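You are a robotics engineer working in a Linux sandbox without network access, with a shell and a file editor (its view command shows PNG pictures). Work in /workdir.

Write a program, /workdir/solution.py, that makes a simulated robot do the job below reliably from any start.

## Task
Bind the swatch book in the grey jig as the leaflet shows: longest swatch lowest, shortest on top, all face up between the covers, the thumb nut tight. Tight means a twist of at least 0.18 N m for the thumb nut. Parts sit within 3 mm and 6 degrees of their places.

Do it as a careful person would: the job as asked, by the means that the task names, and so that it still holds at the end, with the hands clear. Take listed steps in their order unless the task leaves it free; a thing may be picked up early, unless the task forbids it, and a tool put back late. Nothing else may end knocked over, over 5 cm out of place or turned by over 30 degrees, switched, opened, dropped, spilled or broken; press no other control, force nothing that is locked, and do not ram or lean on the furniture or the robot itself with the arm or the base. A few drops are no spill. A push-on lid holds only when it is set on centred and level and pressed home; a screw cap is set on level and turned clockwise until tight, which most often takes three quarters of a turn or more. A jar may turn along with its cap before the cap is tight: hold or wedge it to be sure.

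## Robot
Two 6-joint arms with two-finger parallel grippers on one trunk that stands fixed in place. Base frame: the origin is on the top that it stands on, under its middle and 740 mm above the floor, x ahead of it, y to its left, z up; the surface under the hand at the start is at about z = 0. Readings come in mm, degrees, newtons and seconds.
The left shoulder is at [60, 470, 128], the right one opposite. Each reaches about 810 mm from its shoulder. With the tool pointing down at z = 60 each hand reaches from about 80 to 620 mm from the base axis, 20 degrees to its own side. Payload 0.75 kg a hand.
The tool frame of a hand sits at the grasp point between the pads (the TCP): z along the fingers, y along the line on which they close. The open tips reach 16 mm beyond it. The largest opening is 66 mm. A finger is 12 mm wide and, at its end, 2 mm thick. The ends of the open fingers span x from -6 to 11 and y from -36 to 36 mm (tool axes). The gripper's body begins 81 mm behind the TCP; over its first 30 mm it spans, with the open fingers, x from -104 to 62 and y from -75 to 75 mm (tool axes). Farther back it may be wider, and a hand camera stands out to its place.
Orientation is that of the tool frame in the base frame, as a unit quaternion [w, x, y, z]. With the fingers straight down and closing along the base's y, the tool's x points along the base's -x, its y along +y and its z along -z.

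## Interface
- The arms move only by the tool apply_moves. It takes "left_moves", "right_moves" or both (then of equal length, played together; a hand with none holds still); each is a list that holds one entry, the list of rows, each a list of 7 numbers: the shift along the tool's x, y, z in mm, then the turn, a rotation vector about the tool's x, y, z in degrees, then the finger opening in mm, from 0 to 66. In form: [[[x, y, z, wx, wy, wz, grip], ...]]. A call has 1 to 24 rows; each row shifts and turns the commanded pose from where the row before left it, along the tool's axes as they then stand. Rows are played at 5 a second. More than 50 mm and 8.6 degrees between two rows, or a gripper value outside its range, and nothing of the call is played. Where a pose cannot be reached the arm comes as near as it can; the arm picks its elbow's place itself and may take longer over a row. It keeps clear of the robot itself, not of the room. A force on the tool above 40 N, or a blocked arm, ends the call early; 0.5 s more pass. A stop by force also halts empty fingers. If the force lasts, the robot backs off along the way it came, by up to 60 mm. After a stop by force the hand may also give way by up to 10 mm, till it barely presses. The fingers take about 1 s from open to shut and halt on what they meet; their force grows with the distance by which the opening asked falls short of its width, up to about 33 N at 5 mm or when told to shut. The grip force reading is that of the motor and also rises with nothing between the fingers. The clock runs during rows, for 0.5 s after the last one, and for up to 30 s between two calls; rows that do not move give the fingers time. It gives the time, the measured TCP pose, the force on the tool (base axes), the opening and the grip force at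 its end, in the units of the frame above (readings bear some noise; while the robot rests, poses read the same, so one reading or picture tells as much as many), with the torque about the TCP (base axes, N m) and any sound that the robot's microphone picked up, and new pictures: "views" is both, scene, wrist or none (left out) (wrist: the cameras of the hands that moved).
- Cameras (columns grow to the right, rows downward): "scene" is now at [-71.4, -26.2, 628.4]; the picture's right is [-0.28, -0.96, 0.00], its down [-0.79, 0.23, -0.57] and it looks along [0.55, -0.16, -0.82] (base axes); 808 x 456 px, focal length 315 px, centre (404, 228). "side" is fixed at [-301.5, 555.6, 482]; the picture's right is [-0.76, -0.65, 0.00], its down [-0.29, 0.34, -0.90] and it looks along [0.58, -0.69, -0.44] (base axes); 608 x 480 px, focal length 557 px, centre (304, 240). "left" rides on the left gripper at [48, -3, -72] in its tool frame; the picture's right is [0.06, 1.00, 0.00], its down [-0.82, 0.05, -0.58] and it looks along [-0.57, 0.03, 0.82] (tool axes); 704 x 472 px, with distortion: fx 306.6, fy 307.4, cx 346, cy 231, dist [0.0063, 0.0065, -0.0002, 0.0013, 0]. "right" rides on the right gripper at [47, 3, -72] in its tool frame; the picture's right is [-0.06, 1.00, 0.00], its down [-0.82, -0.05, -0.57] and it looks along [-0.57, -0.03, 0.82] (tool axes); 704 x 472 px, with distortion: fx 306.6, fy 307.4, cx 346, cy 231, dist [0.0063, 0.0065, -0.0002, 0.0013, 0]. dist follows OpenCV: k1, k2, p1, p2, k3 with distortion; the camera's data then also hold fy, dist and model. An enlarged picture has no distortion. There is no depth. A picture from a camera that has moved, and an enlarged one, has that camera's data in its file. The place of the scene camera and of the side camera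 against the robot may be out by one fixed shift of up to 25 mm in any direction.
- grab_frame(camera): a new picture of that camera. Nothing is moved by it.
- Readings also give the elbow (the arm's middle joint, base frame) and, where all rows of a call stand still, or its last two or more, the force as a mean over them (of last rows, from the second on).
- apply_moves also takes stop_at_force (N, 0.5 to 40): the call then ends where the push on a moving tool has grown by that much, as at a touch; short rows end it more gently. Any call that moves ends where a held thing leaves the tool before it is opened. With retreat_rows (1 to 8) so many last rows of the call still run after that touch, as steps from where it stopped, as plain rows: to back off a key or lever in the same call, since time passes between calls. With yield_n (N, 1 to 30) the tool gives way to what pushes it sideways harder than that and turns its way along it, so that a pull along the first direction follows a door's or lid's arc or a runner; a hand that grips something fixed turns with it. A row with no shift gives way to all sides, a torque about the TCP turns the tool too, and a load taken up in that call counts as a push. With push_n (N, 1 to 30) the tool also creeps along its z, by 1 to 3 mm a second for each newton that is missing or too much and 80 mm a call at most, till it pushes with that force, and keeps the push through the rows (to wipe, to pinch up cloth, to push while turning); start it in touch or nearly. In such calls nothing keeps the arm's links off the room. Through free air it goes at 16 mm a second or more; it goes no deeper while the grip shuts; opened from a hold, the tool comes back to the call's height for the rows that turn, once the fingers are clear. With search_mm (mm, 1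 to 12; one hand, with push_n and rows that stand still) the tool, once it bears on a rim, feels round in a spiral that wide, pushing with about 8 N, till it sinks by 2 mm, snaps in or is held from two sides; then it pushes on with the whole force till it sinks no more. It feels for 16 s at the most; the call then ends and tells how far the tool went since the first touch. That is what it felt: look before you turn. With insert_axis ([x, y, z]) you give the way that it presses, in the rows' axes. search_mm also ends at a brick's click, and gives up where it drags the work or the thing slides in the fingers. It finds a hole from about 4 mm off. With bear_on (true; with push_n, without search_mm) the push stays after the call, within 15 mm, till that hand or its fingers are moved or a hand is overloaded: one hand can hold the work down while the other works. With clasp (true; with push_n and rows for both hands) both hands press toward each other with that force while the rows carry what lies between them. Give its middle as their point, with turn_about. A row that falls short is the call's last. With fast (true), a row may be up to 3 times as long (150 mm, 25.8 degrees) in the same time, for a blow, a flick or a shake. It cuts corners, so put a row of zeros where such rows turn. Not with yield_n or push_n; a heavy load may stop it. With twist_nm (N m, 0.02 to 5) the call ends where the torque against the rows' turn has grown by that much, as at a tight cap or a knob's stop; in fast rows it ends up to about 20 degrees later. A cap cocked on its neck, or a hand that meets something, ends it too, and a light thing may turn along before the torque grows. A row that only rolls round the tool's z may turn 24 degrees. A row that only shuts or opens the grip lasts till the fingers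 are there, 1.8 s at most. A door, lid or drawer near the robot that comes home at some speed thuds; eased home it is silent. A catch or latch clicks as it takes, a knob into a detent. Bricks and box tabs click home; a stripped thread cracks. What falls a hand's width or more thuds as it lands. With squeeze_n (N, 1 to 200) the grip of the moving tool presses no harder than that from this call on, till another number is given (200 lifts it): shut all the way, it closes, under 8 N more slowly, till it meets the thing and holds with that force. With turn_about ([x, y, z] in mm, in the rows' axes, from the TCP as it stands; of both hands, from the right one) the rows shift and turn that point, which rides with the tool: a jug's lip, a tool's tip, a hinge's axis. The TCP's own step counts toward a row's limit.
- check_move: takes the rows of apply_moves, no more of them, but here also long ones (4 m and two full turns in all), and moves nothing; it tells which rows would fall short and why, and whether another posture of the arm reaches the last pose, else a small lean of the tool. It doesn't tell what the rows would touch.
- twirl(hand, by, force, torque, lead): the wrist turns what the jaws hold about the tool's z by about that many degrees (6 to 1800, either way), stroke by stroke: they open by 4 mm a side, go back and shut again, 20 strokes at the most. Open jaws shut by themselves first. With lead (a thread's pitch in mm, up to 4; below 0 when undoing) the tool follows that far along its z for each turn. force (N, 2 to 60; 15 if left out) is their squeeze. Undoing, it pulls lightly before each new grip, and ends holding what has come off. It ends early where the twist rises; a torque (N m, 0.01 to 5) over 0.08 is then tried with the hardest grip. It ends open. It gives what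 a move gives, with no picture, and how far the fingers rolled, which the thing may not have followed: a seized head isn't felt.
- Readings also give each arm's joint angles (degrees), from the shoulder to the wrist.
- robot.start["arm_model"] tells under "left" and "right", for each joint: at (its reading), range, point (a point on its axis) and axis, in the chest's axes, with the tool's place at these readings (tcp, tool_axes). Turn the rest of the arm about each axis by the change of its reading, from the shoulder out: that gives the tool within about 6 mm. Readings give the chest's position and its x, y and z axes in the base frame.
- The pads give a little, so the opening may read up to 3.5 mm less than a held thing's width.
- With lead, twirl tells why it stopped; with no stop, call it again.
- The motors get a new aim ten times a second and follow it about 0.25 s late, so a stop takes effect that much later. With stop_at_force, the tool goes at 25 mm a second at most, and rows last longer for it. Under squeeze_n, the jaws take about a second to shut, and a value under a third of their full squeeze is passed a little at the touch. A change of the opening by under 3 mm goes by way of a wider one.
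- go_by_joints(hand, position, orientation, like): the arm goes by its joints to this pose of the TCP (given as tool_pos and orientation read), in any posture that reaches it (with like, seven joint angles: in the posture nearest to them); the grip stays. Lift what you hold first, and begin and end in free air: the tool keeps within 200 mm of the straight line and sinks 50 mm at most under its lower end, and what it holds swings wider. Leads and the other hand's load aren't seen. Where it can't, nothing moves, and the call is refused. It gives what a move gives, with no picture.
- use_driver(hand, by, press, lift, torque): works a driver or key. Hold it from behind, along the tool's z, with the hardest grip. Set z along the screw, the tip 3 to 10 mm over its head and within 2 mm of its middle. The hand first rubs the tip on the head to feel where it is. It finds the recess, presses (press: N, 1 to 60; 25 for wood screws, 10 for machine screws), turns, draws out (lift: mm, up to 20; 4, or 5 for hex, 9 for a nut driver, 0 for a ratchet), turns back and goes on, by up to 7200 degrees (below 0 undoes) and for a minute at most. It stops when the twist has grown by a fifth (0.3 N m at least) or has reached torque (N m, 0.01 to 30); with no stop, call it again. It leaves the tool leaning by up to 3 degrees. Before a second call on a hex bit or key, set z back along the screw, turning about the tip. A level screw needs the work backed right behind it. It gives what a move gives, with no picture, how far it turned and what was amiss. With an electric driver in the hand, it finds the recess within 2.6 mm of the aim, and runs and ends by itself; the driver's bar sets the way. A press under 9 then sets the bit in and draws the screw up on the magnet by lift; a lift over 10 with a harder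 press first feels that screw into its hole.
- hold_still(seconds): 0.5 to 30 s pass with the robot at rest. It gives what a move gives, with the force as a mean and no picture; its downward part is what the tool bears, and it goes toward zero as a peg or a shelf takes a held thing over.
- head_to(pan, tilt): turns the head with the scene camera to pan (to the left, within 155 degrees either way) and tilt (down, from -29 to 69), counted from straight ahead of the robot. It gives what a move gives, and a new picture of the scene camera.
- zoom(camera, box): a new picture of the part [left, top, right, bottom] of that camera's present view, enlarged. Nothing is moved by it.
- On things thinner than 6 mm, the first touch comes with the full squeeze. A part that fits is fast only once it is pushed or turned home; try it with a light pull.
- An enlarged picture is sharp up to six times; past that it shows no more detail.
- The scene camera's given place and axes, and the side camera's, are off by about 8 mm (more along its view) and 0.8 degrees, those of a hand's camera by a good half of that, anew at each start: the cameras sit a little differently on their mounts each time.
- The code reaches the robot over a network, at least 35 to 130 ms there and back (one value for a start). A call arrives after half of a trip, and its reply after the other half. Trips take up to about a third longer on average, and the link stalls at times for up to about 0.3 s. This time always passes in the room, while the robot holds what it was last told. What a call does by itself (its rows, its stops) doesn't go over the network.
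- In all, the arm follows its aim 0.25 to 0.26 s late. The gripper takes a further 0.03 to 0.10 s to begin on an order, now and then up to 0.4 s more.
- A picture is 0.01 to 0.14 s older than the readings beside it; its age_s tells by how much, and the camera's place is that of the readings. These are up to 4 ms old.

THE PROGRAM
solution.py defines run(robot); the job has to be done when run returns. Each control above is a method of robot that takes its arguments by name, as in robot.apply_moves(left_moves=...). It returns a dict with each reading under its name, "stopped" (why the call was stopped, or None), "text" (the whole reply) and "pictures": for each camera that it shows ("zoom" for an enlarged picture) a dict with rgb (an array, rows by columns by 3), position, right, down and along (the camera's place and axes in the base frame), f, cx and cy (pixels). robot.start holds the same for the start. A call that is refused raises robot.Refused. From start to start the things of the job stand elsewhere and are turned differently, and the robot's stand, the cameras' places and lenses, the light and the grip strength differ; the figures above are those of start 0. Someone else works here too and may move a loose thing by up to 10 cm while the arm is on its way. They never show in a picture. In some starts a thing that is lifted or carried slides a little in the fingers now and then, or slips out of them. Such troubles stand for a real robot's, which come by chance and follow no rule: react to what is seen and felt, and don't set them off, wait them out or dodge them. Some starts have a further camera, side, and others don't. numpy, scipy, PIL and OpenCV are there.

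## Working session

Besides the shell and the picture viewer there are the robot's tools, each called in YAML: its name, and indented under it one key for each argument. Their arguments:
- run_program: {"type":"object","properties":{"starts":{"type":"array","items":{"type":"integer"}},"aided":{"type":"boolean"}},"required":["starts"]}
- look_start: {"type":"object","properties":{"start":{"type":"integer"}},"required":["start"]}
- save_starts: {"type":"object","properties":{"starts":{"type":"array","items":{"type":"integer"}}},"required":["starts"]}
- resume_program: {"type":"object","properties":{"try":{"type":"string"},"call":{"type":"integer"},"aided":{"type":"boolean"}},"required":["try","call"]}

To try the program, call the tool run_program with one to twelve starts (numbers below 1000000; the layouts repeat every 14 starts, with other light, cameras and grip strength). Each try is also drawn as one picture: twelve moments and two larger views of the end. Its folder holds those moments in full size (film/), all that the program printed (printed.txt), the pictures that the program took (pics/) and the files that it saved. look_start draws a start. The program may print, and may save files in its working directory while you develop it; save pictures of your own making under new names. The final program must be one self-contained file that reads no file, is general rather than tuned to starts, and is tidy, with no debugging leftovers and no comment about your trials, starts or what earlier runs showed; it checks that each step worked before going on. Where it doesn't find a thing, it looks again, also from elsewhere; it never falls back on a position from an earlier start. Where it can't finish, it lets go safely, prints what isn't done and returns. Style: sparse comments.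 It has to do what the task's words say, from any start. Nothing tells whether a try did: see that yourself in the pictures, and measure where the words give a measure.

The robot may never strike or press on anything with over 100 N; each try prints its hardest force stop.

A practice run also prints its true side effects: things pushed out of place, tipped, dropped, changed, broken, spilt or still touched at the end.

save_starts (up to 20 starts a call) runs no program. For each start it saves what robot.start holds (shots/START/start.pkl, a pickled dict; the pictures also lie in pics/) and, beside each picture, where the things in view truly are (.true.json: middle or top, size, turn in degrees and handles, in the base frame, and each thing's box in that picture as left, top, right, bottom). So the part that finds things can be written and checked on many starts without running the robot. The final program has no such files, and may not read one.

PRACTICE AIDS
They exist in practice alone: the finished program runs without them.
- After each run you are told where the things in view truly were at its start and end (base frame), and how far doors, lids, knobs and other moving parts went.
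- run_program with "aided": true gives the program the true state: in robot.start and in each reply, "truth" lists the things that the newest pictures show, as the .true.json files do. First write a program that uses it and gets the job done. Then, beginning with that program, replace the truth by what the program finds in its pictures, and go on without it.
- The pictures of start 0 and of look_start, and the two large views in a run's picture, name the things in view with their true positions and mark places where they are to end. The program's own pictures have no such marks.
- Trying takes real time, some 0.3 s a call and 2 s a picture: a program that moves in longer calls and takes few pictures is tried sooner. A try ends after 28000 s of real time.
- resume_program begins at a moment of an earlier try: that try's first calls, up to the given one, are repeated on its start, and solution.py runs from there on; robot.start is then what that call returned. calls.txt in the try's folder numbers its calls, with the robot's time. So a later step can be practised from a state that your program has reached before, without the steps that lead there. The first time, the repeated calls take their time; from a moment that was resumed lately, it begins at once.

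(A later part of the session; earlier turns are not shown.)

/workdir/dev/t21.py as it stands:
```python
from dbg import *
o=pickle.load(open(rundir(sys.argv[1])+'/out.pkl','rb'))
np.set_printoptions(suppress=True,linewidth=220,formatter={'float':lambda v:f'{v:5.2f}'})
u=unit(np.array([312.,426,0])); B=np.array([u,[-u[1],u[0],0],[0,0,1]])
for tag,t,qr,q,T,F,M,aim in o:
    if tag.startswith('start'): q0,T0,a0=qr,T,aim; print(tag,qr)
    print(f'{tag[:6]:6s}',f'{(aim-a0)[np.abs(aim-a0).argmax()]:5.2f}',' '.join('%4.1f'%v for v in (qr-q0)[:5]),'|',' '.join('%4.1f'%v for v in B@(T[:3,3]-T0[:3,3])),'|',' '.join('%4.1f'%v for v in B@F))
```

```bash
cd /workdir/dev; python3 t21.py 022
```

```text
start [53.80 37.50 56.50  0.00 86.20 53.80]
start   0.00  0.0  0.0  0.0  0.0  0.0 |  0.0  0.0  0.0 | 10.1 -0.6  1.0
wait    0.00  0.0 -0.1  0.0  0.0  0.0 | -0.1  0.0  0.2 |  9.6 -0.3  0.7
wait    0.00  0.0 -0.1  0.1  0.0  0.0 | -0.3  0.2  0.3 |  8.8 -0.3  0.7
wait    0.00  0.0 -0.1  0.1  0.0  0.0 | -0.4  0.3  0.5 |  8.4 -0.2  0.5
wait    0.00  0.0 -0.2  0.2  0.0 -0.1 | -0.5  0.6  0.3 |  9.0 -0.4  0.5
tiny    0.00  0.0 -0.2  0.2  0.0 -0.1 | -0.5  0.7  0.5 |  9.1  0.0  0.8
tiny    0.00  0.0 -0.2  0.3  0.0 -0.1 | -0.6  0.9  0.6 |  8.5 -0.1  0.6
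tiny    0.00  0.0 -0.3  0.3  0.1 -0.1 | -0.8  0.9  0.7 |  7.8 -0.0  0.4
tiny    0.00  0.0 -0.3  0.3  0.1 -0.1 | -0.8  1.1  0.9 |  7.4 -0.1  0.4
tiny    0.00  0.1 -0.3  0.3  0.1 -0.1 | -0.9  1.3  1.0 |  6.9 -0.1  0.2
tiny    0.00  0.1 -0.4  0.4  0.1 -0.1 | -1.0  1.4  1.1 |  7.1  0.1  0.2
tiny    0.00  0.1 -0.4  0.4  0.1 -0.1 | -1.1  1.5  1.3 |  6.0 -0.0  0.4
tiny    0.00  0.1 -0.4  0.4  0.1 -0.1 | -1.1  1.5  1.4 |  5.9 -0.2  0.5
pitch+  0.04  0.1 -0.4  0.4  0.1 -0.1 | -1.2  1.3  1.5 |  1.4 -0.2 -0.6
pitch+  0.08  0.1 -0.5  0.4  0.1 -0.1 | -1.2  1.5  1.7 |  5.2  0.2 -0.0
pitch+  0.12  0.1 -0.5  0.4  0.1 -0.1 | -1.3  1.6  1.9 |  5.3 -0.2  0.3
pitch+  0.16  0.1 -0.5  0.4  0.1 -0.1 | -1.3  1.6  2.0 |  4.9 -0.3  0.2
pitch+  0.20  0.1 -0.5  0.5  0.1 -0.1 | -1.6  1.5  2.4 |  4.6 -0.1  0.4
pitch+  0.24  0.1 -0.6  0.5  0.1 -0.1 | -1.7  1.6  2.5 |  4.2 -0.1 -0.1
pitch+  0.28  0.1 -0.6  0.5  0.1 -0.1 | -1.7  1.7  2.6 |  4.1 -0.0  0.1
pitch+  0.32  0.1 -0.6  0.5  0.1 -0.1 | -1.7  1.8  2.8 |  4.0  0.1 -0.1
pitch+  0.36  0.1 -0.6  0.5  0.1 -0.1 | -1.7  1.8  2.9 |  4.9 -0.0  0.3
pitch+  0.40  0.1 -0.6  0.5  0.1 -0.1 | -1.5  2.2  2.8 |  4.6  0.2  0.5
pitch+  0.44  0.2 -0.7  0.6  0.1 -0.2 | -1.5  2.2  2.5 |  8.1 -0.1  1.3
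pitch+  0.48  0.2 -0.7  0.6  0.1 -0.2 | -1.6  2.3  2.6 |  7.8 -0.0  0.9
pitch+  0.52  0.2 -0.7  1.0  0.1 -0.4 | -2.2  2.3  1.0 |  8.7 -0.2  0.8
pitch+  0.56  0.2 -0.7  1.1  0.1 -0.5 | -2.4  2.4  0.5 |  9.1  0.4  0.7
pitch+  0.60  0.2 -0.8  1.2  0.1 -0.5 | -2.5  2.5  0.6 |  8.5  0.0  0.6
pitch+  0.64  0.2 -0.8  1.2  0.1 -0.5 | -2.6  2.5  0.7 |  7.6 -0.0  0.6
pitch-  0.60  0.2 -0.8  1.2  0.1 -0.5 | -2.8  2.6  0.8 |  7.0 -0.2  0.1
pitch-  0.56  0.2 -0.9  1.3  0.1 -0.5 | -2.8  2.5  1.0 |  6.7 -0.3  0.4
pitch-  0.52  0.2 -0.9  1.3  0.1 -0.5 | -2.9  2.5  1.1 |  6.4  0.1  0.6
pitch-  0.48  0.2 -0.9  1.3  0.1 -0.5 | -3.0  2.5  1.3 |  5.9  0.1  0.0
pitch-  0.44  0.2 -0.9  1.3  0.1 -0.5 | -3.1  2.6  1.5 |  1.1  0.0 -1.1
pitch-  0.40  0.2 -1.0  1.3  0.1 -0.5 | -3.2  2.6  1.7 |  1.2 -0.0 -1.3
pitch-  0.36  0.2 -1.0  1.3  0.1 -0.5 | -3.1  2.7  1.9 |  1.2 -0.1 -1.0
pitch-  0.32  0.2 -1.0  1.3  0.1 -0.3 | -3.9  2.7  2.2 | -3.4 -0.0 -2.0
pitch-  0.28  0.2 -1.0  1.2  0.1 -0.3 | -3.8  2.8  2.6 | -3.0 -0.3 -2.1
pitch-  0.24  0.2 -1.0  1.2  0.1 -0.3 | -3.6  2.8  2.9 | -2.8  0.1 -1.7
pitch-  0.20  0.2 -1.0  1.1  0.1 -0.2 | -3.3  2.7  3.1 | -2.3 -0.1 -1.6
pitch-  0.16  0.2 -1.0  1.1  0.1 -0.1 | -3.4  2.7  3.6 | -4.4 -0.0 -2.0
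pitch-  0.12  0.2 -1.0  1.0  0.1 -0.1 | -3.4  3.0  4.0 | -3.6 -0.0 -1.7
pitch-  0.08  0.2 -1.0  1.0  0.1 -0.1 | -3.2  3.1  4.3 | -2.6 -0.2 -1.2
pitch-  0.04  0.2 -1.0  0.9  0.1 -0.1 | -3.1  3.1  4.5 | -2.6 -0.3 -1.2
pitch-  0.00  0.2 -1.0  0.9  0.1 -0.1 | -3.0  3.0  4.7 | -2.4 -0.0 -1.0
yaw+    0.06  0.2 -1.1  0.9  0.1 -0.1 | -2.8  3.0  4.9 | -4.8  0.1 -1.5
yaw+    0.12  0.2 -1.0  0.8  0.1  0.0 | -2.7  3.1  5.4 | -6.0 -0.3 -1.9
yaw+    0.18  0.2 -1.0  0.7  0.1  0.0 | -2.5  3.1  5.7 | -5.4  0.1 -1.6
yaw+    0.24  0.2 -1.0  0.7  0.1  0.0 | -2.3  3.1  5.9 | -5.1 -0.4 -1.4
yaw+    0.30  0.2 -1.0  0.6  0.1  0.0 | -2.2  3.1  5.8 | -4.8  0.0 -1.4
yaw+    0.36  0.2 -1.0  0.6  0.1  0.0 | -2.0  3.1  5.9 | -4.6 -0.1 -1.3
yaw+    0.42  0.3 -1.0  0.6  0.3  0.0 | -1.9  3.6  6.2 | -2.9 -0.1 -0.7
yaw+    0.48  0.3 -1.0  0.5  0.3  0.0 | -1.8  3.6  6.3 | -2.6  0.0 -0.4
yaw+    0.54  0.3 -1.0  0.5  0.5  0.0 | -1.8  4.3  6.4 | -3.3  0.0 -0.8
yaw+    0.60  0.3 -1.0  0.5  0.5  0.0 | -1.7  4.3  6.5 | -3.0 -0.1 -0.5
yaw+    0.66  0.3 -1.0  0.5  0.5  0.0 | -1.6  4.3  6.6 | -2.7 -0.0 -0.6
yaw+    0.72  0.3 -1.0  0.5  0.7 -0.1 | -1.1  5.1  6.5 |  0.7  0.0  0.3
yaw-    0.66  0.3 -1.0  0.5  0.7 -0.1 | -1.1  5.1  6.5 |  1.2 -0.2  0.1
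yaw-    0.60  0.3 -1.0  0.5  0.7 -0.2 | -1.2  5.2  6.5 |  0.8  0.1  0.2
yaw-    0.54  0.3 -1.0  0.5  0.7 -0.2 | -1.2  5.2  6.5 |  1.2  0.1  0.7
yaw-    0.48  0.3 -1.0  0.5  0.7 -0.2 | -1.1  5.3  6.4 |  0.6 -0.2  0.4
yaw-    0.42  0.3 -1.0  0.5  0.7 -0.2 | -1.2  5.2  6.5 |  1.8  0.1 -0.2
yaw-    0.36  0.3 -1.0  0.5  0.7 -0.2 | -1.2  5.2  6.5 |  1.6  0.3  0.2
yaw-    0.30  0.3 -1.0  0.5  0.3 -0.2 | -1.2  4.2  6.7 |  3.2 -0.2  1.0
yaw-    0.24  0.3 -1.0  0.5  0.3 -0.2 | -1.2  4.2  6.7 |  0.8 -0.1  0.5
yaw-    0.18  0.3 -1.0  0.5  0.3 -0.2 | -1.2  4.1  6.7 |  0.3  0.2  0.4
yaw-    0.12  0.3 -1.0  0.5  0.3 -0.3 | -0.8  4.1  6.6 |  3.6  0.0  1.0
yaw-    0.06  0.3 -1.0  0.6  0.3 -0.3 | -0.9  4.1  6.5 |  3.8  0.2  1.1
yaw-    0.00  0.3 -1.1  0.6  0.3 -0.3 | -1.0  4.1  6.5 |  3.6 -0.0  1.1
elb+    0.10  0.3 -1.1  0.6  0.3 -0.3 | -1.1  4.0  6.4 |  2.9  0.5  1.0
elb+    0.20  0.2 -1.1  0.9  0.3 -0.7 | -1.1  3.7  4.6 |  5.2  0.0  1.0
elb+    0.30  0.2 -1.1  1.0  0.3 -0.5 | -1.7  3.6  4.6 |  4.2  0.0  0.6
elb+    0.40  0.2 -1.1  1.0  0.3 -0.4 | -2.1  3.5  4.5 |  0.5 -0.0 -0.2
elb+    0.50  0.2 -1.1  1.0  0.3 -0.2 | -2.9  3.6  4.5 | -2.1 -0.1 -0.6
elb+    0.60  0.2 -1.1  1.0  0.3 -0.2 | -2.7  3.6  4.5 | -0.0 -0.1  0.5
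elb+    0.70  0.2 -1.1  1.0  0.3 -0.2 | -2.7  3.6  4.5 |  0.2 -0.2  0.3
elb+    0.80  0.2 -1.1  1.3  0.3 -0.6 | -2.6  3.8  2.9 |  5.5  0.1  1.4
elb+    0.90  0.2 -1.1  1.3 -0.1  0.0 | -4.8  2.3  3.0 | -3.2  0.0 -0.8
elb+    1.00  0.3 -1.1  1.3 -0.1 -0.1 | -4.5  2.4  3.0 |  0.1 -0.2  0.4
elb+    1.10  0.3 -1.1  1.3 -0.1 -0.3 | -3.6  2.7  2.8 |  2.9 -0.3  1.2
elb+    1.20  0.3 -1.1  1.3 -0.1 -0.3 | -3.7  2.7  2.6 |  3.9 -0.0  1.2
elb+    1.30  0.3 -1.1  1.3  0.1 -0.1 | -4.4  3.3  2.5 |  1.3  0.2  0.5
elb+    1.40  0.3 -1.1  1.4  0.1 -0.2 | -4.4  3.2  2.3 |  3.2  0.0  1.4
elb+    1.50  0.3 -1.1  1.6  0.1 -0.3 | -4.7  3.4  1.1 |  4.5  0.0  1.4
elb+    1.60  0.3 -1.1  1.9  0.1 -0.5 | -5.5  3.1 -0.4 |  5.4 -0.1  1.1
elb-    1.50  0.3 -1.1  1.9  0.1 -0.5 | -5.6  3.1 -0.6 |  5.2  0.0  1.3
elb-    1.40  0.3 -1.1  2.0  0.1 -0.5 | -5.9  3.1 -0.6 |  1.2  0.0 -0.0
elb-    1.30  0.3 -1.1  2.0  0.2 -0.3 | -6.2  3.3 -0.4 |  0.2 -0.2 -0.3
elb-    1.20  0.3 -1.1  1.9  0.2 -0.1 | -6.8  3.2 -0.3 | -5.0 -0.0 -1.4
elb-    1.10  0.3 -1.1  1.9  0.2 -0.1 | -6.6  3.2 -0.1 | -4.8  0.2 -1.7
elb-    1.00  0.3 -1.1  1.6  0.1 -0.1 | -5.7  3.4  1.2 | -3.7  0.1 -1.0
elb-    0.90  0.3 -1.1  1.6  0.1 -0.1 | -5.6  3.4  1.3 | -2.7 -0.3 -0.8
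elb-    0.80  0.3 -1.1  1.5  0.1  0.0 | -5.6  3.4  1.5 | -6.4  0.1 -1.9
elb-    0.70  0.3 -1.1  1.3  0.1  0.2 | -5.2  3.1  2.8 | -6.3 -0.0 -1.6
elb-    0.60  0.3 -1.1  1.3  0.1 -0.1 | -4.5  3.1  2.8 | -0.0 -0.1 -0.3
elb-    0.50  0.3 -1.1  1.1  0.1  0.1 | -4.4  3.0  4.2 | -6.3  0.1 -2.1
elb-    0.40  0.3 -1.1  1.0  0.0 -0.1 | -3.3  3.0  4.0 | -1.2  0.0 -0.4
elb-    0.30  0.3 -1.1  1.0  0.0 -0.1 | -3.3  3.0  4.1 | -1.8  0.0 -0.6
elb-    0.20  0.3 -1.1  0.9  0.0  0.0 | -3.4  3.1  4.7 | -6.7 -0.0 -1.8
elb-    0.10  0.3 -1.1  0.9  0.0 -0.3 | -2.5  2.9  4.8 | -0.8 -0.1 -0.5
elb-    0.00  0.3 -1.1  0.9  0.0 -0.2 | -2.8  2.9  5.0 | -4.3  0.0 -1.7
sh+     0.15  0.3 -1.1  0.8  0.0 -0.2 | -2.7  2.9  5.2 | -4.6 -0.2 -1.5
sh+     0.30  0.3 -1.1  0.8  0.0 -0.4 | -1.8  2.9  5.2 | -2.0  0.1 -0.3
sh+     0.45  0.3 -1.0  0.8  0.0 -0.2 | -2.2  2.8  5.3 | -7.0 -0.1 -1.3
sh+     0.60  0.3 -1.0  0.8  0.0 -0.5 | -1.0  2.9  5.2 | -0.4  0.2  0.5
sh+     0.75  0.3 -0.8  0.8  0.0  0.0 | -2.9  2.7  2.7 | -7.8 -0.2 -1.3
sh+     0.90  0.3 -0.7  0.7  0.0 -0.1 | -2.5  2.6  2.7 | -6.2  0.1 -0.8
sh+     1.05  0.3 -0.7  0.7  0.0 -0.3 | -1.7  2.7  2.6 | -2.1 -0.1  0.6
sh+     1.20  0.3 -0.4  0.7  0.0 -0.3 | -1.7  2.8 -0.2 | -4.1  0.1 -0.1
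sh+     1.35  0.3 -0.2  0.7  0.0 -0.2 | -1.9  2.9 -1.8 | -5.3 -0.1 -0.3
sh+     1.50  0.3 -0.2  0.7  0.0 -0.3 | -1.5  3.0 -1.9 | -4.2 -0.2  0.2
sh+     1.65  0.3  0.2  0.7  0.0 -0.1 | -2.6  2.8 -6.0 | -7.3 -0.1 -1.0
sh+     1.80  0.3  0.3  0.6  0.0 -0.1 | -2.3  2.9 -6.1 | -6.2 -0.1 -0.3
sh+     1.95  0.3  0.3  0.6  0.0 -0.4 | -1.4  2.7 -6.2 | -1.4 -0.2  0.8
sh+     2.10  0.3  0.6  0.6  0.0  0.0 | -2.8  3.0 -9.0 | -6.6 -0.3 -0.9
sh-     1.95  0.3  0.9  0.1  0.0  0.3 | -2.0  3.0 -8.4 | -8.9 -0.2 -1.3
sh-     1.80  0.3  0.9  0.0  0.1  0.0 | -0.7  3.6 -8.4 | -0.2  0.2  0.4
sh-     1.65  0.3  0.9  0.0  0.1  0.2 | -1.3  3.6 -8.4 | -1.7  0.4 -0.5
sh-     1.50  0.3  0.9  0.1  0.1 -0.2 | -0.2  3.5 -8.9 |  6.5  0.1  0.9
sh-     1.35  0.3  0.9  0.2  0.1 -0.2 | -0.3  3.5 -8.9 |  7.6 -0.2  1.1
sh-     1.20  0.3  0.8  0.2  0.1  0.1 | -1.3  3.4 -8.7 |  0.3 -0.3 -1.1
sh-     1.05  0.3  0.8  0.2  0.1  0.3 | -2.0  3.4 -8.6 | -0.4 -0.0 -1.3
sh-     0.90  0.3  0.8  0.2  0.0 -0.2 | -0.8  3.3 -8.4 |  8.4 -0.1  0.3
sh-     0.75  0.3  0.7  0.3  0.0 -0.2 | -0.8  3.3 -8.2 |  6.8 -0.0 -0.6
sh-     0.60  0.3  0.7  0.3  0.0  0.3 | -2.5  3.0 -7.8 |  0.6  0.1 -2.3
sh-     0.45  0.3  0.5  0.2  0.1 -0.1 | -1.1  3.3 -6.2 |  6.7  0.1 -0.3
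sh-     0.30  0.3  0.5  0.2  0.1 -0.1 | -1.3  3.3 -5.7 |  5.0  0.1 -1.4
sh-     0.15  0.3  0.1  0.2  0.0 -0.1 | -0.7  3.0 -2.7 |  6.7  0.0 -0.5
sh-     0.00  0.3  0.0  0.2  0.0  0.0 | -0.8  3.1 -1.7 |  6.7 -0.1 -0.4
```

```bash
cd /workdir; ls; ls dev dev/src; wc -l dev/src/*; cat dev/build.py; cat dev/src/a_geom.py dev/src/b_vision.py
```

```text
dev
pics
runs
shots
solution.py
start0
dev:
S.py
ba0.py
base0.py
build.py
dbg.py
e1.py
e2.py
e3.py
e4.py
e5.py
e6.py
e7.py
e8.py
fing.py
h.py
kin0.py
mk.py
mont.py
src
t1.py
t10.py
t11.py
t12.py
t13.py
t14.py
t15.py
t16.py
t17.py
t18.py
t19.py
t2.py
t20.py
t21.py
t3.py
t4.py
t5.py
t6.py
t7.py
t8.py
t9.py
v.py
vis0.py
z.py

dev/src:
a_geom.py
b_vision.py
c_things.py
d_arm.py
e_survey.py
f_hand.py
g_job.py
   75 dev/src/a_geom.py
  196 dev/src/b_vision.py
  116 dev/src/c_things.py
  200 dev/src/d_arm.py
  115 dev/src/e_survey.py
  113 dev/src/f_hand.py
  259 dev/src/g_job.py
 1074 total
import glob,sys
src=''.join(open(f).read() for f in sorted(glob.glob('/workdir/dev/src/*.py')))
open('/workdir/dev/S.py','w').write(src)
if len(sys.argv)>1:
    open('/workdir/solution.py','w').write(src+('' if sys.argv[1]=='final' else ''.join('\n\n'+open(f).read() for f in sys.argv[1:])))
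"""Binds the swatch book: back cover into the jig, swatches from the longest up, front cover, thumb nut."""
import copy

import cv2
import numpy as np
from scipy.spatial.transform import Rotation


class Trouble(Exception):
    """A step that did not work out."""


# Poses are 4x4 matrices, lengths are in mm and angles in degrees.

def frame(R=np.eye(3), p=(0, 0, 0)):
    T = np.eye(4)
    T[:3, :3], T[:3, 3] = R, p
    return T


def turn(vector):
    return Rotation.from_rotvec(np.asarray(vector, float), degrees=True).as_matrix()


def twist(step):
    return frame(turn(step[3:]), step[:3])


def untwist(T):
    return np.r_[T[:3, 3], Rotation.from_matrix(T[:3, :3]).as_rotvec(degrees=True)]


def shift(x=0, y=0, z=0, yaw=0):
    return twist([x, y, z, 0, 0, yaw])


def inv(T):
    return frame(T[:3, :3].T, -T[:3, :3].T @ T[:3, 3])


def act(T, points):
    return np.asarray(points, float) @ T[:3, :3].T + T[:3, 3]


def norm(v):
    return np.linalg.norm(v, axis=-1)


def unit(v):
    return v / np.maximum(norm(v), 1e-9)[..., None]


def square(M):
    u, _, vt = np.linalg.svd(M)
    return u @ vt


def yaw_of(T):
    return np.degrees(np.arctan2(T[1, 0], T[0, 0]))


def tilt_of(T):
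    return np.degrees(np.arccos(np.clip(T[2, 2], -1, 1)))


def levelling(T):
    """The smallest turn that stands the z axis of T upright."""
    return turn(unit(np.cross(T[:3, 2], [0, 0, 1])) * tilt_of(T))


def levelled(T):
    return frame(levelling(T) @ T[:3, :3], T[:3, 3])


DOWN = frame(np.diag([-1.0, 1.0, -1.0]))


class Shot:
    """A picture, its camera, and the pixels that are known to show something in the way."""

    def __init__(self, picture, pose=None):
        axes = np.column_stack([picture['right'], picture['down'], picture['along']])
        self.pose = frame(square(axes), picture['position']) if pose is None else pose
        self.rgb = picture['rgb'].astype(np.float32)
        self.f = np.array([picture['f'], picture.get('fy', picture['f'])])
        self.centre = np.array([picture['cx'], picture['cy']]) - 0.5
        self.dist = picture.get('dist', [0] * 5)
        self.clear = np.zeros(self.rgb.shape[:2], np.uint8)
        self.clear[3:-3, 3:-3] = 1
        self.foreign = None

    def project(self, points):
        """Pixels of points given in the camera's frame."""
        depth = np.maximum(points[..., 2], 1e-2)
        x, y = np.clip(points[..., 0] / depth, -4, 4), np.clip(points[..., 1] / depth, -4, 4)
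        k1, k2, p1, p2, _ = self.dist
        r2 = x * x + y * y
        k = 1 + r2 * (k1 + r2 * k2)
        return np.stack([x * k + 2 * p1 * x * y + p2 * (r2 + 2 * x * x),
                         y * k + 2 * p2 * x * y + p1 * (r2 + 2 * y * y)], -1) * self.f + self.centre

    def pixels(self, T, points):
        return self.project(act(inv(self.pose) @ T, points))

    def hide(self, T, points, margin=3):
        hull = cv2.convexHull(np.round(self.pixels(T, points)).astype(np.int32))
        cv2.fillConvexPoly(self.clear, hull, 0)
        cv2.polylines(self.clear, [hull], True, 0, 2 * margin + 1)

    def shows(self, uv):
        return sample(self.clear, uv, cv2.INTER_NEAREST) > 0

    def colour(self, T, points):
        uv = self.pixels(T, points)
        uv = uv[self.shows(uv)]
        return np.median(sample(self.rgb, uv), axis=0) if len(uv) else np.zeros(3)

    def keyed(self, T, points):
        """A copy that rates each pixel from 0 to 1 by how foreign it is to the colours common at these points."""
        shot, uv = copy.copy(self), self.pixels(T, points)
        uv = uv[self.shows(uv)]
        if len(uv) > 50:
            smooth = cv2.GaussianBlur(self.rgb, (0, 0), 0.8)
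            cv2.setRNGSeed(0)
            _, labels, centres = cv2.kmeans(sample(smooth, uv), 10, None, (cv2.TERM_CRITERIA_MAX_ITER, 12, 0), 1,
                                            cv2.KMEANS_PP_CENTERS)
            common = centres[np.bincount(labels[:, 0], minlength=10) > 0.025 * len(uv)]
            apart = np.min([((smooth - c) ** 2).sum(2) - 0.75 * ((smooth - c) @ unit(c)) ** 2 for c in common], axis=0)
            shot.foreign = (apart / (apart + 15 ** 2)).astype(np.float32)
        return shot


def sample(image, uv, method=cv2.INTER_LINEAR):
    grid = uv.reshape(len(uv), -1, 2).astype(np.float32)
    return cv2.remap(image, grid, None, method).reshape(uv.shape[:-1] + image.shape[2:])


# A shape maps the eye's place to points on its outline, their tangents and the part each belongs to.
# Outlines run anticlockwise round the material.

def trace(corners, spacing):
    """Evenly spaced points and tangents along a polyline."""
    corners = np.asarray(corners, float)
    legs = np.diff(corners, axis=0)
    marks = np.r_[0, np.cumsum(norm(legs))]
    count = max(int(marks[-1] / spacing), 1)
    run = (np.arange(count) + 0.5) * marks[-1] / count
    leg = np.searchsorted(marks, run) - 1
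    return corners[leg] + unit(legs[leg]) * (run - marks[leg])[:, None], unit(legs[leg])


def block(xs, ys, zs):
    return np.array([[x, y, z] for x in xs for y in ys for z in zs], float)


def circle(radius, z, count=32):
    angle = np.arange(count) * 2 * np.pi / count
    return np.c_[radius * np.cos(angle), radius * np.sin(angle), np.full(count, z)]


def silhouette(solids, eye, spacing):
    """The outline of a union of convex solids seen from above."""
    def flat(points):
        return ((points[:, :2] - eye[:2]) / np.maximum(eye[2] - points[:, 2:], 1)).astype(np.float32)

    hulls = [s[cv2.convexHull(flat(s), returnPoints=False)[:, 0]] for s in solids]
    pieces = []
    for index, hull in enumerate(hulls):
        points, tangents = trace(np.vstack([hull, hull[:1]]), spacing)
        free = np.ones(len(points), bool)
        for other in hulls[:index] + hulls[index + 1:]:
            free &= [cv2.pointPolygonTest(flat(other), tuple(map(float, p)), True) < -0.005 for p in flat(points)]
        pieces.append((points[free], tangents[free], np.full(free.sum(), index)))
    return tuple(np.concatenate(column) for column in zip(*pieces))


class Outline:
    """A shape at a pose as one shot sees it, with how its edges move when the pose changes."""

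    def __init__(self, shot, T, shape):
        self.to_camera = inv(shot.pose) @ T
        self.points, tangents, self.parts = shape(inv(self.to_camera)[:3, 3])
        self.uv = shot.pixels(T, self.points)
        self.along = unit(shot.pixels(T, self.points + 0.1 * tangents) - self.uv)
        self.out = np.c_[-self.along[:, 1], self.along[:, 0]]
        self.scale = shot.f[0] / np.maximum(act(self.to_camera, self.points)[:, 2], 20)
        self.slopes = np.stack([((shot.pixels(T @ twist(0.05 * e), self.points) - self.uv) * self.out).sum(1) / 0.05
                                for e in np.eye(6)], 1)
        self.seen = shot.shows(self.uv)


def contrast(inside, outside, seen):
    """How well an outline parts one even colour from its surroundings."""
    if inside.ndim == 2:
        return outside - inside
    own = ((inside * seen[..., None]).sum(1, keepdims=True) / (seen.sum(1)[:, None, None] + 1e-3)).astype(np.float32)
    near, far = norm(inside - own), norm(outside - own)
    return far / (far + 20) - near / (near + 20)


def crispness(inside, outside, seen):
    """How sharply the colour changes across an outline. Brightness counts little, so shadows do not."""
    change = norm((inside - outside) @ np.float32([[0.35, 1, 0], [0.35, -1, 1], [0.35, 0, -1]]))
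    return change / (change + 25)


def search(shot, T, shape, spread, gaps=(5, 4, 3, 2, 1.4, 1), count=2500, rate=contrast):
    """Evolves poses round T toward the best rated one, comparing the picture at ever smaller gaps from the outline."""
    rng, spread = np.random.default_rng(0), np.array(spread, float) + 1e-3
    outline = Outline(shot, T, shape)
    rows = outline.slopes[outline.seen] / outline.scale[outline.seen, None]
    if len(rows) < 10:
        return T
    steps = rng.normal(size=(2 * count, 6)) * spread
    for gap in gaps:
        image = cv2.GaussianBlur(shot.rgb if shot.foreign is None else shot.foreign, (0, 0),
                                 0.35 * gap * np.median(outline.scale[outline.seen]))
        turned = np.einsum('hij,pj->hpi', turn(steps[:, 3:]), outline.points, optimize=True) + steps[:, None, :3]
        uv, reach = shot.project(act(outline.to_camera, turned)), outline.out * (gap * outline.scale)[:, None]
        seen = shot.shows(uv - reach) & shot.shows(uv + reach)
        rating = rate(sample(image, uv - reach), sample(image, uv + reach), seen)
        merit = (rating * seen).sum(1) / (seen.sum(1) + 0.15 * seen.shape[1])
        best = steps[np.argsort(0.004 * ((steps / spread) ** 2).sum(1) - merit)[:50]]
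        scatter = np.linalg.inv(rows.T @ rows / len(rows) / (0.25 * gap) ** 2 + np.diag(4 / spread ** 2))
        steps = np.vstack([best, best[rng.integers(50, size=count)] + rng.multivariate_normal([0] * 6, scatter, count)])
    return T @ twist(best[0])


def edge_offsets(shot, outline, reach):
    """How far outward the picture's edge lies from each outline point, in pixels, and whether there is one."""
    across = np.arange(-reach - 3, reach + 3.1, 0.5)
    line = outline.uv[:, None] + across[:, None] * outline.out[:, None]
    colours = np.mean([sample(shot.rgb, line + k * outline.along[:, None]) for k in (-1.5, -0.5, 0.5, 1.5)], axis=0)
    strength = np.zeros(colours.shape[:2])
    strength[:, 2:-2] = norm(colours[:, 4:] + colours[:, 3:-1] - colours[:, 1:-3] - colours[:, :-4]) / 2
    peak = (strength >= np.roll(strength, 1, 1)) & (strength > np.roll(strength, -1, 1)) & (np.abs(across) <= reach)
    rank = peak * np.sqrt(strength) * np.exp(-0.5 * (across / reach) ** 2)
    if shot.foreign is not None:
        foreign = sample(shot.foreign, line)
        rank[:, 5:-5] *= 0.1 + np.maximum(foreign[:, 10:] - foreign[:, :-10], 0)
    rows, at = np.arange(len(line)), np.clip(rank.argmax(1), 1, len(across) - 2)
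    before, top, after = (strength[rows, at + k] for k in (-1, 0, 1))
    offsets = across[at] + 0.25 * (before - after) / np.minimum(before - 2 * top + after, -1e-6)
    return offsets, peak[rows, at] & (top > 7) & shot.shows(line[rows, at])


class Fit:
    """The pose that lays a shape's outline on the picture's edges, staying within about spread of a guess."""

    def __init__(self, shot, guess, shape, spread, start=None):
        stiffness = np.diag(1 / (np.array(spread, float) + 1e-3) ** 2)
        self.shot, self.pose = shot, guess if start is None else start
        for reach in (5, 3, 2) if shot.foreign is None else (9, 5, 3, 2):
            self.outline = outline = Outline(shot, self.pose, shape)
            offsets, found = edge_offsets(shot, outline, reach)
            J, drift, step = outline.slopes, untwist(inv(guess) @ self.pose), np.zeros(6)
            for cut in np.geomspace(reach + 1, 1.2, 6):
                weight = found * np.clip(1 - ((offsets - J @ step) / cut) ** 2, 0, 1) ** 2
                step = np.linalg.solve(J.T @ (weight[:, None] * J) + stiffness,
                                       J.T @ (weight * offsets) - stiffness @ drift)
            self.pose = self.pose @ twist(step)
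        self.offsets, self.hits = offsets - J @ step, weight > 0.1

    def support(self, *parts):
        """The share of the outline in view that has an edge under it."""
        chosen = self.outline.seen & (np.isin(self.outline.parts, parts) if parts else True)
        return (self.hits & chosen).sum() / max(chosen.sum(), 5)


def locate(shot, guess, shape, spread, **options):
    return Fit(shot, guess, shape, spread, search(shot, guess, shape, spread, **options))
```

```bash
cd /workdir; cat dev/src/c_things.py dev/src/d_arm.py
```

```text
# Cards have their origin on the top face at the hole or post, with x toward that end.
# The jig has its origin on the table under the post's place, the nut at the middle of its top.
HALF_WIDTH, HEAD, EYELET = 27.0, 15.5, 6.45
RAIL_TOP, WALL_TOP, POST_FOOT, POST_TOP, FINGER_TIP = 20.0, 62.9, 25.0, 75.0, 15.7
SIDES, HEAD_END, TAIL_END, RING = range(4)

JIG = [block((-189.3, 39.4), (-54.6, 54.6), (1.3, 10)), block((-10.5, 23.9), (-35.6, 35.6), (10, WALL_TOP))]
TIPS = np.array([[7.9, 0, FINGER_TIP], [-1.6, 0, FINGER_TIP]])
POST = np.vstack([circle(3, POST_FOOT - POST_TOP), circle(3, -1.3), circle(1.8, 0)])


class Card:
    width, close_up = 2 * HALF_WIDTH, False

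    def __init__(self, name, length, thickness, eyelet=True):
        self.name, self.length, self.thickness, self.eyelet = name, length, thickness, eyelet
        self.solid = block((HEAD - length, HEAD), (-HALF_WIDTH, HALF_WIDTH), (-thickness, 0))
        self.middle = shift(HEAD - length / 2)
        self.lookout = shift(HEAD - length + 35, 0, 110) @ DOWN
        face = block(np.arange(HEAD - length + 14, HEAD - 6, 1.3), np.arange(-21, 21.1, 1.1), [0])
        self.face = face[(np.abs(face[:, 1]) > 11) | (face[:, 0] < -12)]

    def shape(self, eye):
        points, tangents, _ = silhouette([self.solid], eye, 3)
        if eye[2] < 165:  # from close by, a visible cut face makes a double edge
            points, tangents = points[points[:, 2] > -0.1], tangents[points[:, 2] > -0.1]
        parts = np.where(np.abs(tangents[:, 0]) > 0.5, SIDES, np.where(points[:, 0] > 0, HEAD_END, TAIL_END))
        if not self.eyelet:
            return points, tangents, parts
        ring = circle(EYELET, 0, 28)
        return (np.vstack([points, ring]), np.vstack([tangents, np.cross(unit(ring), [0, 0, 1])]),
                np.r_[parts, [RING] * len(ring)])

    def find(self, shot, guess, spread):
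        """The card's own colours tell its edges from its stripes and from edges behind it."""
        start = search(shot, guess, self.shape, spread, gaps=(5, 4, 3, 2)) if max(spread[:3]) > 6 else guess
        shot = shot.keyed(start, self.face)
        start = search(shot, start, self.shape, np.minimum(spread, [6, 4, 8, 4, 5, 3]), gaps=(3, 2, 1.4, 1), count=1200)
        return Fit(shot, guess, self.shape, spread, start)

    def shown_by(self, fit):
        return fit.support(SIDES) > 0.55 and fit.support(HEAD_END, RING) > 0.5

    def is_whole_in(self, fit):
        """Whether the card's colour runs right to the tail, on one side of the label at least."""
        corners = [block(HEAD - self.length + np.arange(2, 9), side * np.arange(6, 23), [0]) for side in (1, -1)]
        return min(np.median(sample(fit.shot.foreign, fit.shot.pixels(fit.pose, c))) for c in corners) < 0.55

    def grasp(self, pitch=0, below=1.5):
        """The tool's pose on the card: by its long edges, far enough back to clear the jig's walls."""
        heel = shift(-47 if self.eyelet else -65, 0, -self.thickness - below)
        return heel @ twist([0, 0, 0, 0, -pitch, 0]) @ DOWN @ shift(*-TIPS[0])


class Nut:
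    name, length, width, thickness, close_up = 'thumb nut', 26.0, 26.0, 15.0, True
    solid = np.vstack([circle(13.5, -thickness), circle(13.5, 0)])
    middle, lookout = shift(), shift(-25, 0, 90) @ DOWN

    def rim(self, eye, radius=13, z=-1.5):
        return circle(radius, z, 80), np.cross([0, 0, 1], circle(1, 0, 80)), np.zeros(80, int)

    def shape(self, eye):
        """The flat top, and round it the foot of the chamfer with its 18 flutes."""
        corners = circle(1, 0, 36) * np.tile([13.5, 12.55], 18)[:, None] - [0, 0, 1.5]
        points, tangents = trace(np.vstack([corners, corners[:1]]), 0.8)
        return tuple(map(np.concatenate, zip(self.rim(eye, 11.5, 0), (points, tangents, [1] * len(points)))))

    def find(self, shot, guess, spread):
        start = search(shot, guess, self.rim, [*spread[:3], 0, 0, 0], gaps=(4, 3, 2, 1.4)) if spread[1] > 3 else guess
        spread = [*np.clip(spread[:3], [1, 0.7, 2], [3, 2, 6]), 0, 0, 7]
        start = search(shot, start, self.shape, spread, gaps=(0.8, 0.5, 0.3, 0.2), rate=crispness)
        fit = Fit(shot, start, self.shape, [0.3, 0.3, 1, 0, 0, 2])
        fit.pose = frame(guess[:3, :3], fit.pose[:3, 3])
        return fit

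    def shown_by(self, fit):
        return fit.support(1) > 0.45

    def grasp(self, pitch=0, below=0):
        """The tool's pose on the nut: on its axis, the tips high enough to pass over the jig's walls."""
        return shift(z=4.5 - self.thickness + FINGER_TIP) @ DOWN


BACK, NUT = Card('back cover', 186, 5, eyelet=False), Nut()
CARDS = [BACK, *(Card('%d mm swatch' % length, length, 4) for length in range(176, 91, -12)), Card('front cover', 78, 5)]


def jig_shape(eye):
    return silhouette(JIG, eye, 3.5)


def tip_shape(eye):
    points, tangents, parts = silhouette([POST], eye, 0.5)
    return tuple(column[points[:, 2] > -10] for column in (points, tangents, parts))


def finger_corners(opening, side):
    """From the back edge of a finger round its tip to its front edge, in the tool's frame."""
    corners = np.array([[14.1, 15.7, -14], [7.9, 3.5, 15.7], [7.9, 0.1, 15.7], [-1.6, 0.1, 15.7], [-18.1, 4.7, -30]])
    return (corners + [0, opening / 2, 0]) * [1, side, 1]


def finger_shape(opening):
    traced = [trace(finger_corners(opening, side)[::-side], 1.2) for side in (1, -1)]
    points, tangents = (np.vstack(column) for column in zip(*traced))
    return lambda eye: (points, tangents, (points[:, 1] > 0).astype(int))


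def hide_fingers(shot, tool, opening):
    for side in (1, -1):
        corners = finger_corners(opening, side)
        beyond = [[22, side * (opening / 2 + 34), -48], [-31, side * (opening / 2 + 7), -66], [0, side * 110, -66]]
        shot.hide(tool, np.vstack([corners, beyond]), int(shot.f[0] / 90))


class Arm:
    """Brings the read tool pose onto a target by feeding each joint's lag forward."""

    JOINTS = [0, 1, 3, 4, 5, 6]

    def __init__(self, robot, name):
        self.robot, self.name = robot, name
        self.side = 1 if name == 'left' else -1
        model, chest = robot.start['arm_model'][name], np.array(robot.start['chest position'])
        self.zero, self.limits, points, axes = (np.array(model[k], float)[self.JOINTS]
                                                for k in ('at', 'range', 'point', 'axis'))
        self.points, self.axes = points + chest, unit(axes)
        self.home = frame(square(np.array(model['tool_axes']).T), model['tcp'] + chest)
        self.lean = np.eye(3)
        self.take(robot.start)
        self.grip = 66
        self.aim = self.q.copy()
        self.sag, self.drag = np.zeros(6), np.zeros(6)

    def take(self, reply):
        w, x, y, z = reply[self.name + '_orientation']
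        self.read = frame(Rotation.from_quat([x, y, z, w]).as_matrix(), reply[self.name + '_tool_pos'])
        self.q = self.solve(self.read, np.array(reply[self.name + '_joint angles'])[self.JOINTS])
        self.width = reply[self.name + '_width']
        self.reply = reply

    @property
    def pose(self):
        """The read pose, with the tilt of the hand as its camera last showed it."""
        return frame(self.lean @ self.read[:3, :3], self.read[:3, 3])

    def chain(self, q):
        T, axes, points = np.eye(4), [], []
        for axis, point, R in zip(self.axes, self.points, turn(self.axes * (q - self.zero)[:, None])):
            axes.append(T[:3, :3] @ axis)
            points.append(act(T, point))
            T = T @ frame(R, point - R @ point)
        T = T @ self.home
        return T, np.c_[np.radians(np.cross(axes, T[:3, 3] - np.array(points))), axes].T

    def solve(self, target, q):
        for _ in range(40):
            T, J = self.chain(q)
            error = np.r_[target[:3, 3] - T[:3, 3], untwist(target @ inv(T))[3:]]
            if np.abs(error).max() < 1e-3:
                break
            step = np.linalg.solve(J.T @ J + 1e-3 * np.eye(6), J.T @ error)
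            q = q + step * min(1, 15 / np.abs(step).max())
            q[2] = max(q[2], self.limits[2, 0])
        return q

    def joints_for(self, target, q=None, margin=2):
        """Joint angles for a target, or None if it is out of reach."""
        target = frame(self.lean.T @ target[:3, :3], target[:3, 3])
        q = self.solve(target, self.q if q is None else q)
        near = np.abs(untwist(inv(target) @ self.chain(q)[0])).max() < 0.1
        return q if near and np.all(q > self.limits[:, 0] + margin) and np.all(q < self.limits[:, 1] - margin) else None

    def posture(self, target):
        """Joint angles for a target from any side, with the elbow up."""
        away = target[:2, 3] - self.points[0, :2]
        bearing = -self.side * np.degrees(np.arctan2(away[1], away[0]))
        roll = (bearing + self.side * yaw_of(target @ DOWN) + 180) % 360 - 180
        return self.joints_for(target, np.array([bearing, 20, 60, 0, 100, roll]), margin=5)

    def ease(self, *targets):
        """How far the elbow stays bent at the worst of the targets; 0 if one is out of reach."""
        return min(0 if q is None else q[2] for q in map(self.posture, targets))

    def within_reach(self, target):
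        """The target, drawn toward the shoulder and turned toward the arm's own way as far as need be."""
        for _ in range(15):
            if self.ease(target) > 20:
                break
            target = shift(*15 * unit(self.points[0, :2] - target[:2, 3])) @ target
            target = target @ shift(yaw=2 * np.sign(yaw_of(target @ DOWN)))
        return target

    def play(self, rows, **options):
        for first in range(0, len(rows), 24):
            part = [[float(v) for v in row] for row in rows[first:first + 24]]
            self.take(self.robot.apply_moves(**{self.name + '_moves': [part]}, **options))
            if self.reply['stopped']:
                self.resume()
                return False
        return True

    def resume(self):
        """Takes the aim up again after the robot has set it itself."""
        self.aim, self.drag = self.q + self.sag, np.zeros(6)

    def rows_to(self, aim):
        aim = np.clip(aim, self.limits[:, 0] + 0.5, self.limits[:, 1] - 0.5)
        row = untwist(inv(self.chain(self.aim)[0]) @ self.chain(aim)[0])
        pieces = int(max(norm(row[:3]) / 49, norm(row[3:]) / 8.4)) + 1
        marks = [twist(row * i / pieces) for i in range(pieces + 1)]
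        self.aim = aim
        return [[*untwist(inv(a) @ b), self.grip] for a, b in zip(marks, marks[1:])]

    def friction(self, target):
        """How far each joint trails its aim while it moves; the shoulder's share grows with the reach."""
        reach = norm(target[:2, 3] - self.points[0, :2])
        return np.array([0.24, np.interp(reach, [270, 540], [0.38, 0.78]), 0.38, 0.16, 0.09, 0.18])

    def move(self, *targets, step=35, learn=True):
        """One pass along straight lines through the targets. False if it was stopped."""
        q, here, way = self.q, self.pose, []
        for target in targets:
            delta = untwist(inv(here) @ target)
            count = int(1.5 * max(norm(delta[:3]) / step, norm(delta[3:]) / 7)) + 1 + (norm(delta[:3]) > 4)
            drag = np.zeros(6)
            for share in np.sin(np.linspace(0, np.pi / 2, count + 1)[1:]):
                wanted = self.joints_for(here @ twist(delta * share), q, margin=-1)
                if wanted is None:
                    raise Trouble('the %s hand cannot reach there' % self.name)
                moving = np.abs(wanted - q) > 0.035
                drag = np.where(moving, np.sign(wanted - q) * self.friction(target), drag)
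                q = np.where(moving, wanted, q)
                way.append(q + self.sag + drag)
            here = target
        self.drag = drag
        if not self.play([row for aim in way for row in self.rows_to(aim)] + self.pause()):
            return False
        if learn:
            self.sag += (0.8 if norm(delta[:3]) > 30 else 0.5) * np.where(drag != 0, q - self.q, 0)
        return True

    def miss(self, target):
        """How far the tool is off a target. Its height counts half, being the hardest to hold."""
        return max(norm((self.pose - target)[:3, 3] * [1, 1, 0.5]), 2 * norm(untwist(inv(target) @ self.pose)[3:]))

    def goto(self, *targets, within=2.5, step=35):
        """Moves through free air and settles on the last target."""
        for _ in range(5):
            if not self.move(*targets, step=step):
                raise Trouble('the %s hand met something: %s' % (self.name, self.reply['stopped']))
            targets = targets[-1:]
            if self.miss(targets[0]) < within:
                break

    def sink(self, target, point=(0, 0, 0), within=0.8, press=10):
        """Comes down on a target in short steps. The heavy joints never turn back, as their friction would throw the
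        hand off; the wrist keeps a point of the tool over its mark. False if something holds the hand up."""
        mark, owed, spare = act(target, point), 0, 3
        for _ in range(25):
            here = act(self.pose, point)
            (*aside, rise), yaw = mark - here, yaw_of(target @ inv(self.pose))
            spare -= rise > -1
            if rise > -1 and (max(norm(aside), 1.5 * abs(yaw)) < within or spare < 0):
                return True
            down = np.clip(-0.5 * rise, np.clip(-rise - 0.5, 0, 3), 9)
            J = self.chain(self.q)[1]
            swing = np.cross(np.radians(J[3:, 3:].T), here - self.read[:3, 3]).T + J[:3, 3:]
            change = np.linalg.solve(J, [0, 0, -down, 0, 0, 0])
            change[3:] += 0.7 * np.linalg.solve(np.vstack([swing[:2], J[5, 3:]]), [*aside, yaw])
            least = np.repeat([0.03 * down + 0.02, 0.03], 3)
            turning = (np.abs(change) > least) & (change * self.drag <= 0)
            lag = self.aim - self.q - self.sag - self.drag
            lag[3:] = np.clip(lag[3:], -0.5, 0.5)
            self.drag = np.where(turning, 0.6 * np.sign(change) * self.friction(target), self.drag)
            if not self.play(self.rows_to(self.q + self.sag + self.drag + lag + change) + self.pause()):
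                return False
            owed = max(owed + down - here[2] + act(self.pose, point)[2], 0)
            if owed > press:
                break
        self.play(self.rows_to(self.q + self.sag + self.drag) + self.pause())
        return False

    def pause(self, rows=1):
        return [[0] * 6 + [self.grip]] * rows

    def roll(self, angle, step=24, **options):
        """Turns the last joint alone, clockwise as seen from above. False if it was stopped."""
        count = int(abs(angle) / step) + 1
        self.aim[5] -= self.side * angle
        return self.play([[0, 0, 0, 0, 0, angle / count, self.grip]] * count, **options)

    def roll_left(self, way):
        """How far the last joint can still turn clockwise (1) or anticlockwise (-1)."""
        return 155 + way * self.side * self.q[5]

    def travel(self, target, within=6):
        """Rises, crosses the table and comes down on the target, rolling the wrist the way it has room for."""
        goal = self.posture(target)
        if goal is None:
            raise Trouble('the %s hand cannot reach there' % self.name)
        height = max(self.read[2, 3], target[2, 3])
        count = int(np.abs(goal - self.q)[[0, 5]].max() / 60) + 2
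        way = []
        for q in np.linspace(self.q, goal, count):
            T = self.chain(q)[0]
            way.append(frame(self.lean @ T[:3, :3], [*T[:2, 3], height]))
        way = [T for T in way if min(norm(T[:3, 3] - end[:3, 3]) for end in (self.read, target)) > 15 and self.ease(T)]
        self.goto(*way, target, within=within)

    def set_grip(self, opening, **options):
        self.grip = opening
        self.play(self.pause(2), **options)
```

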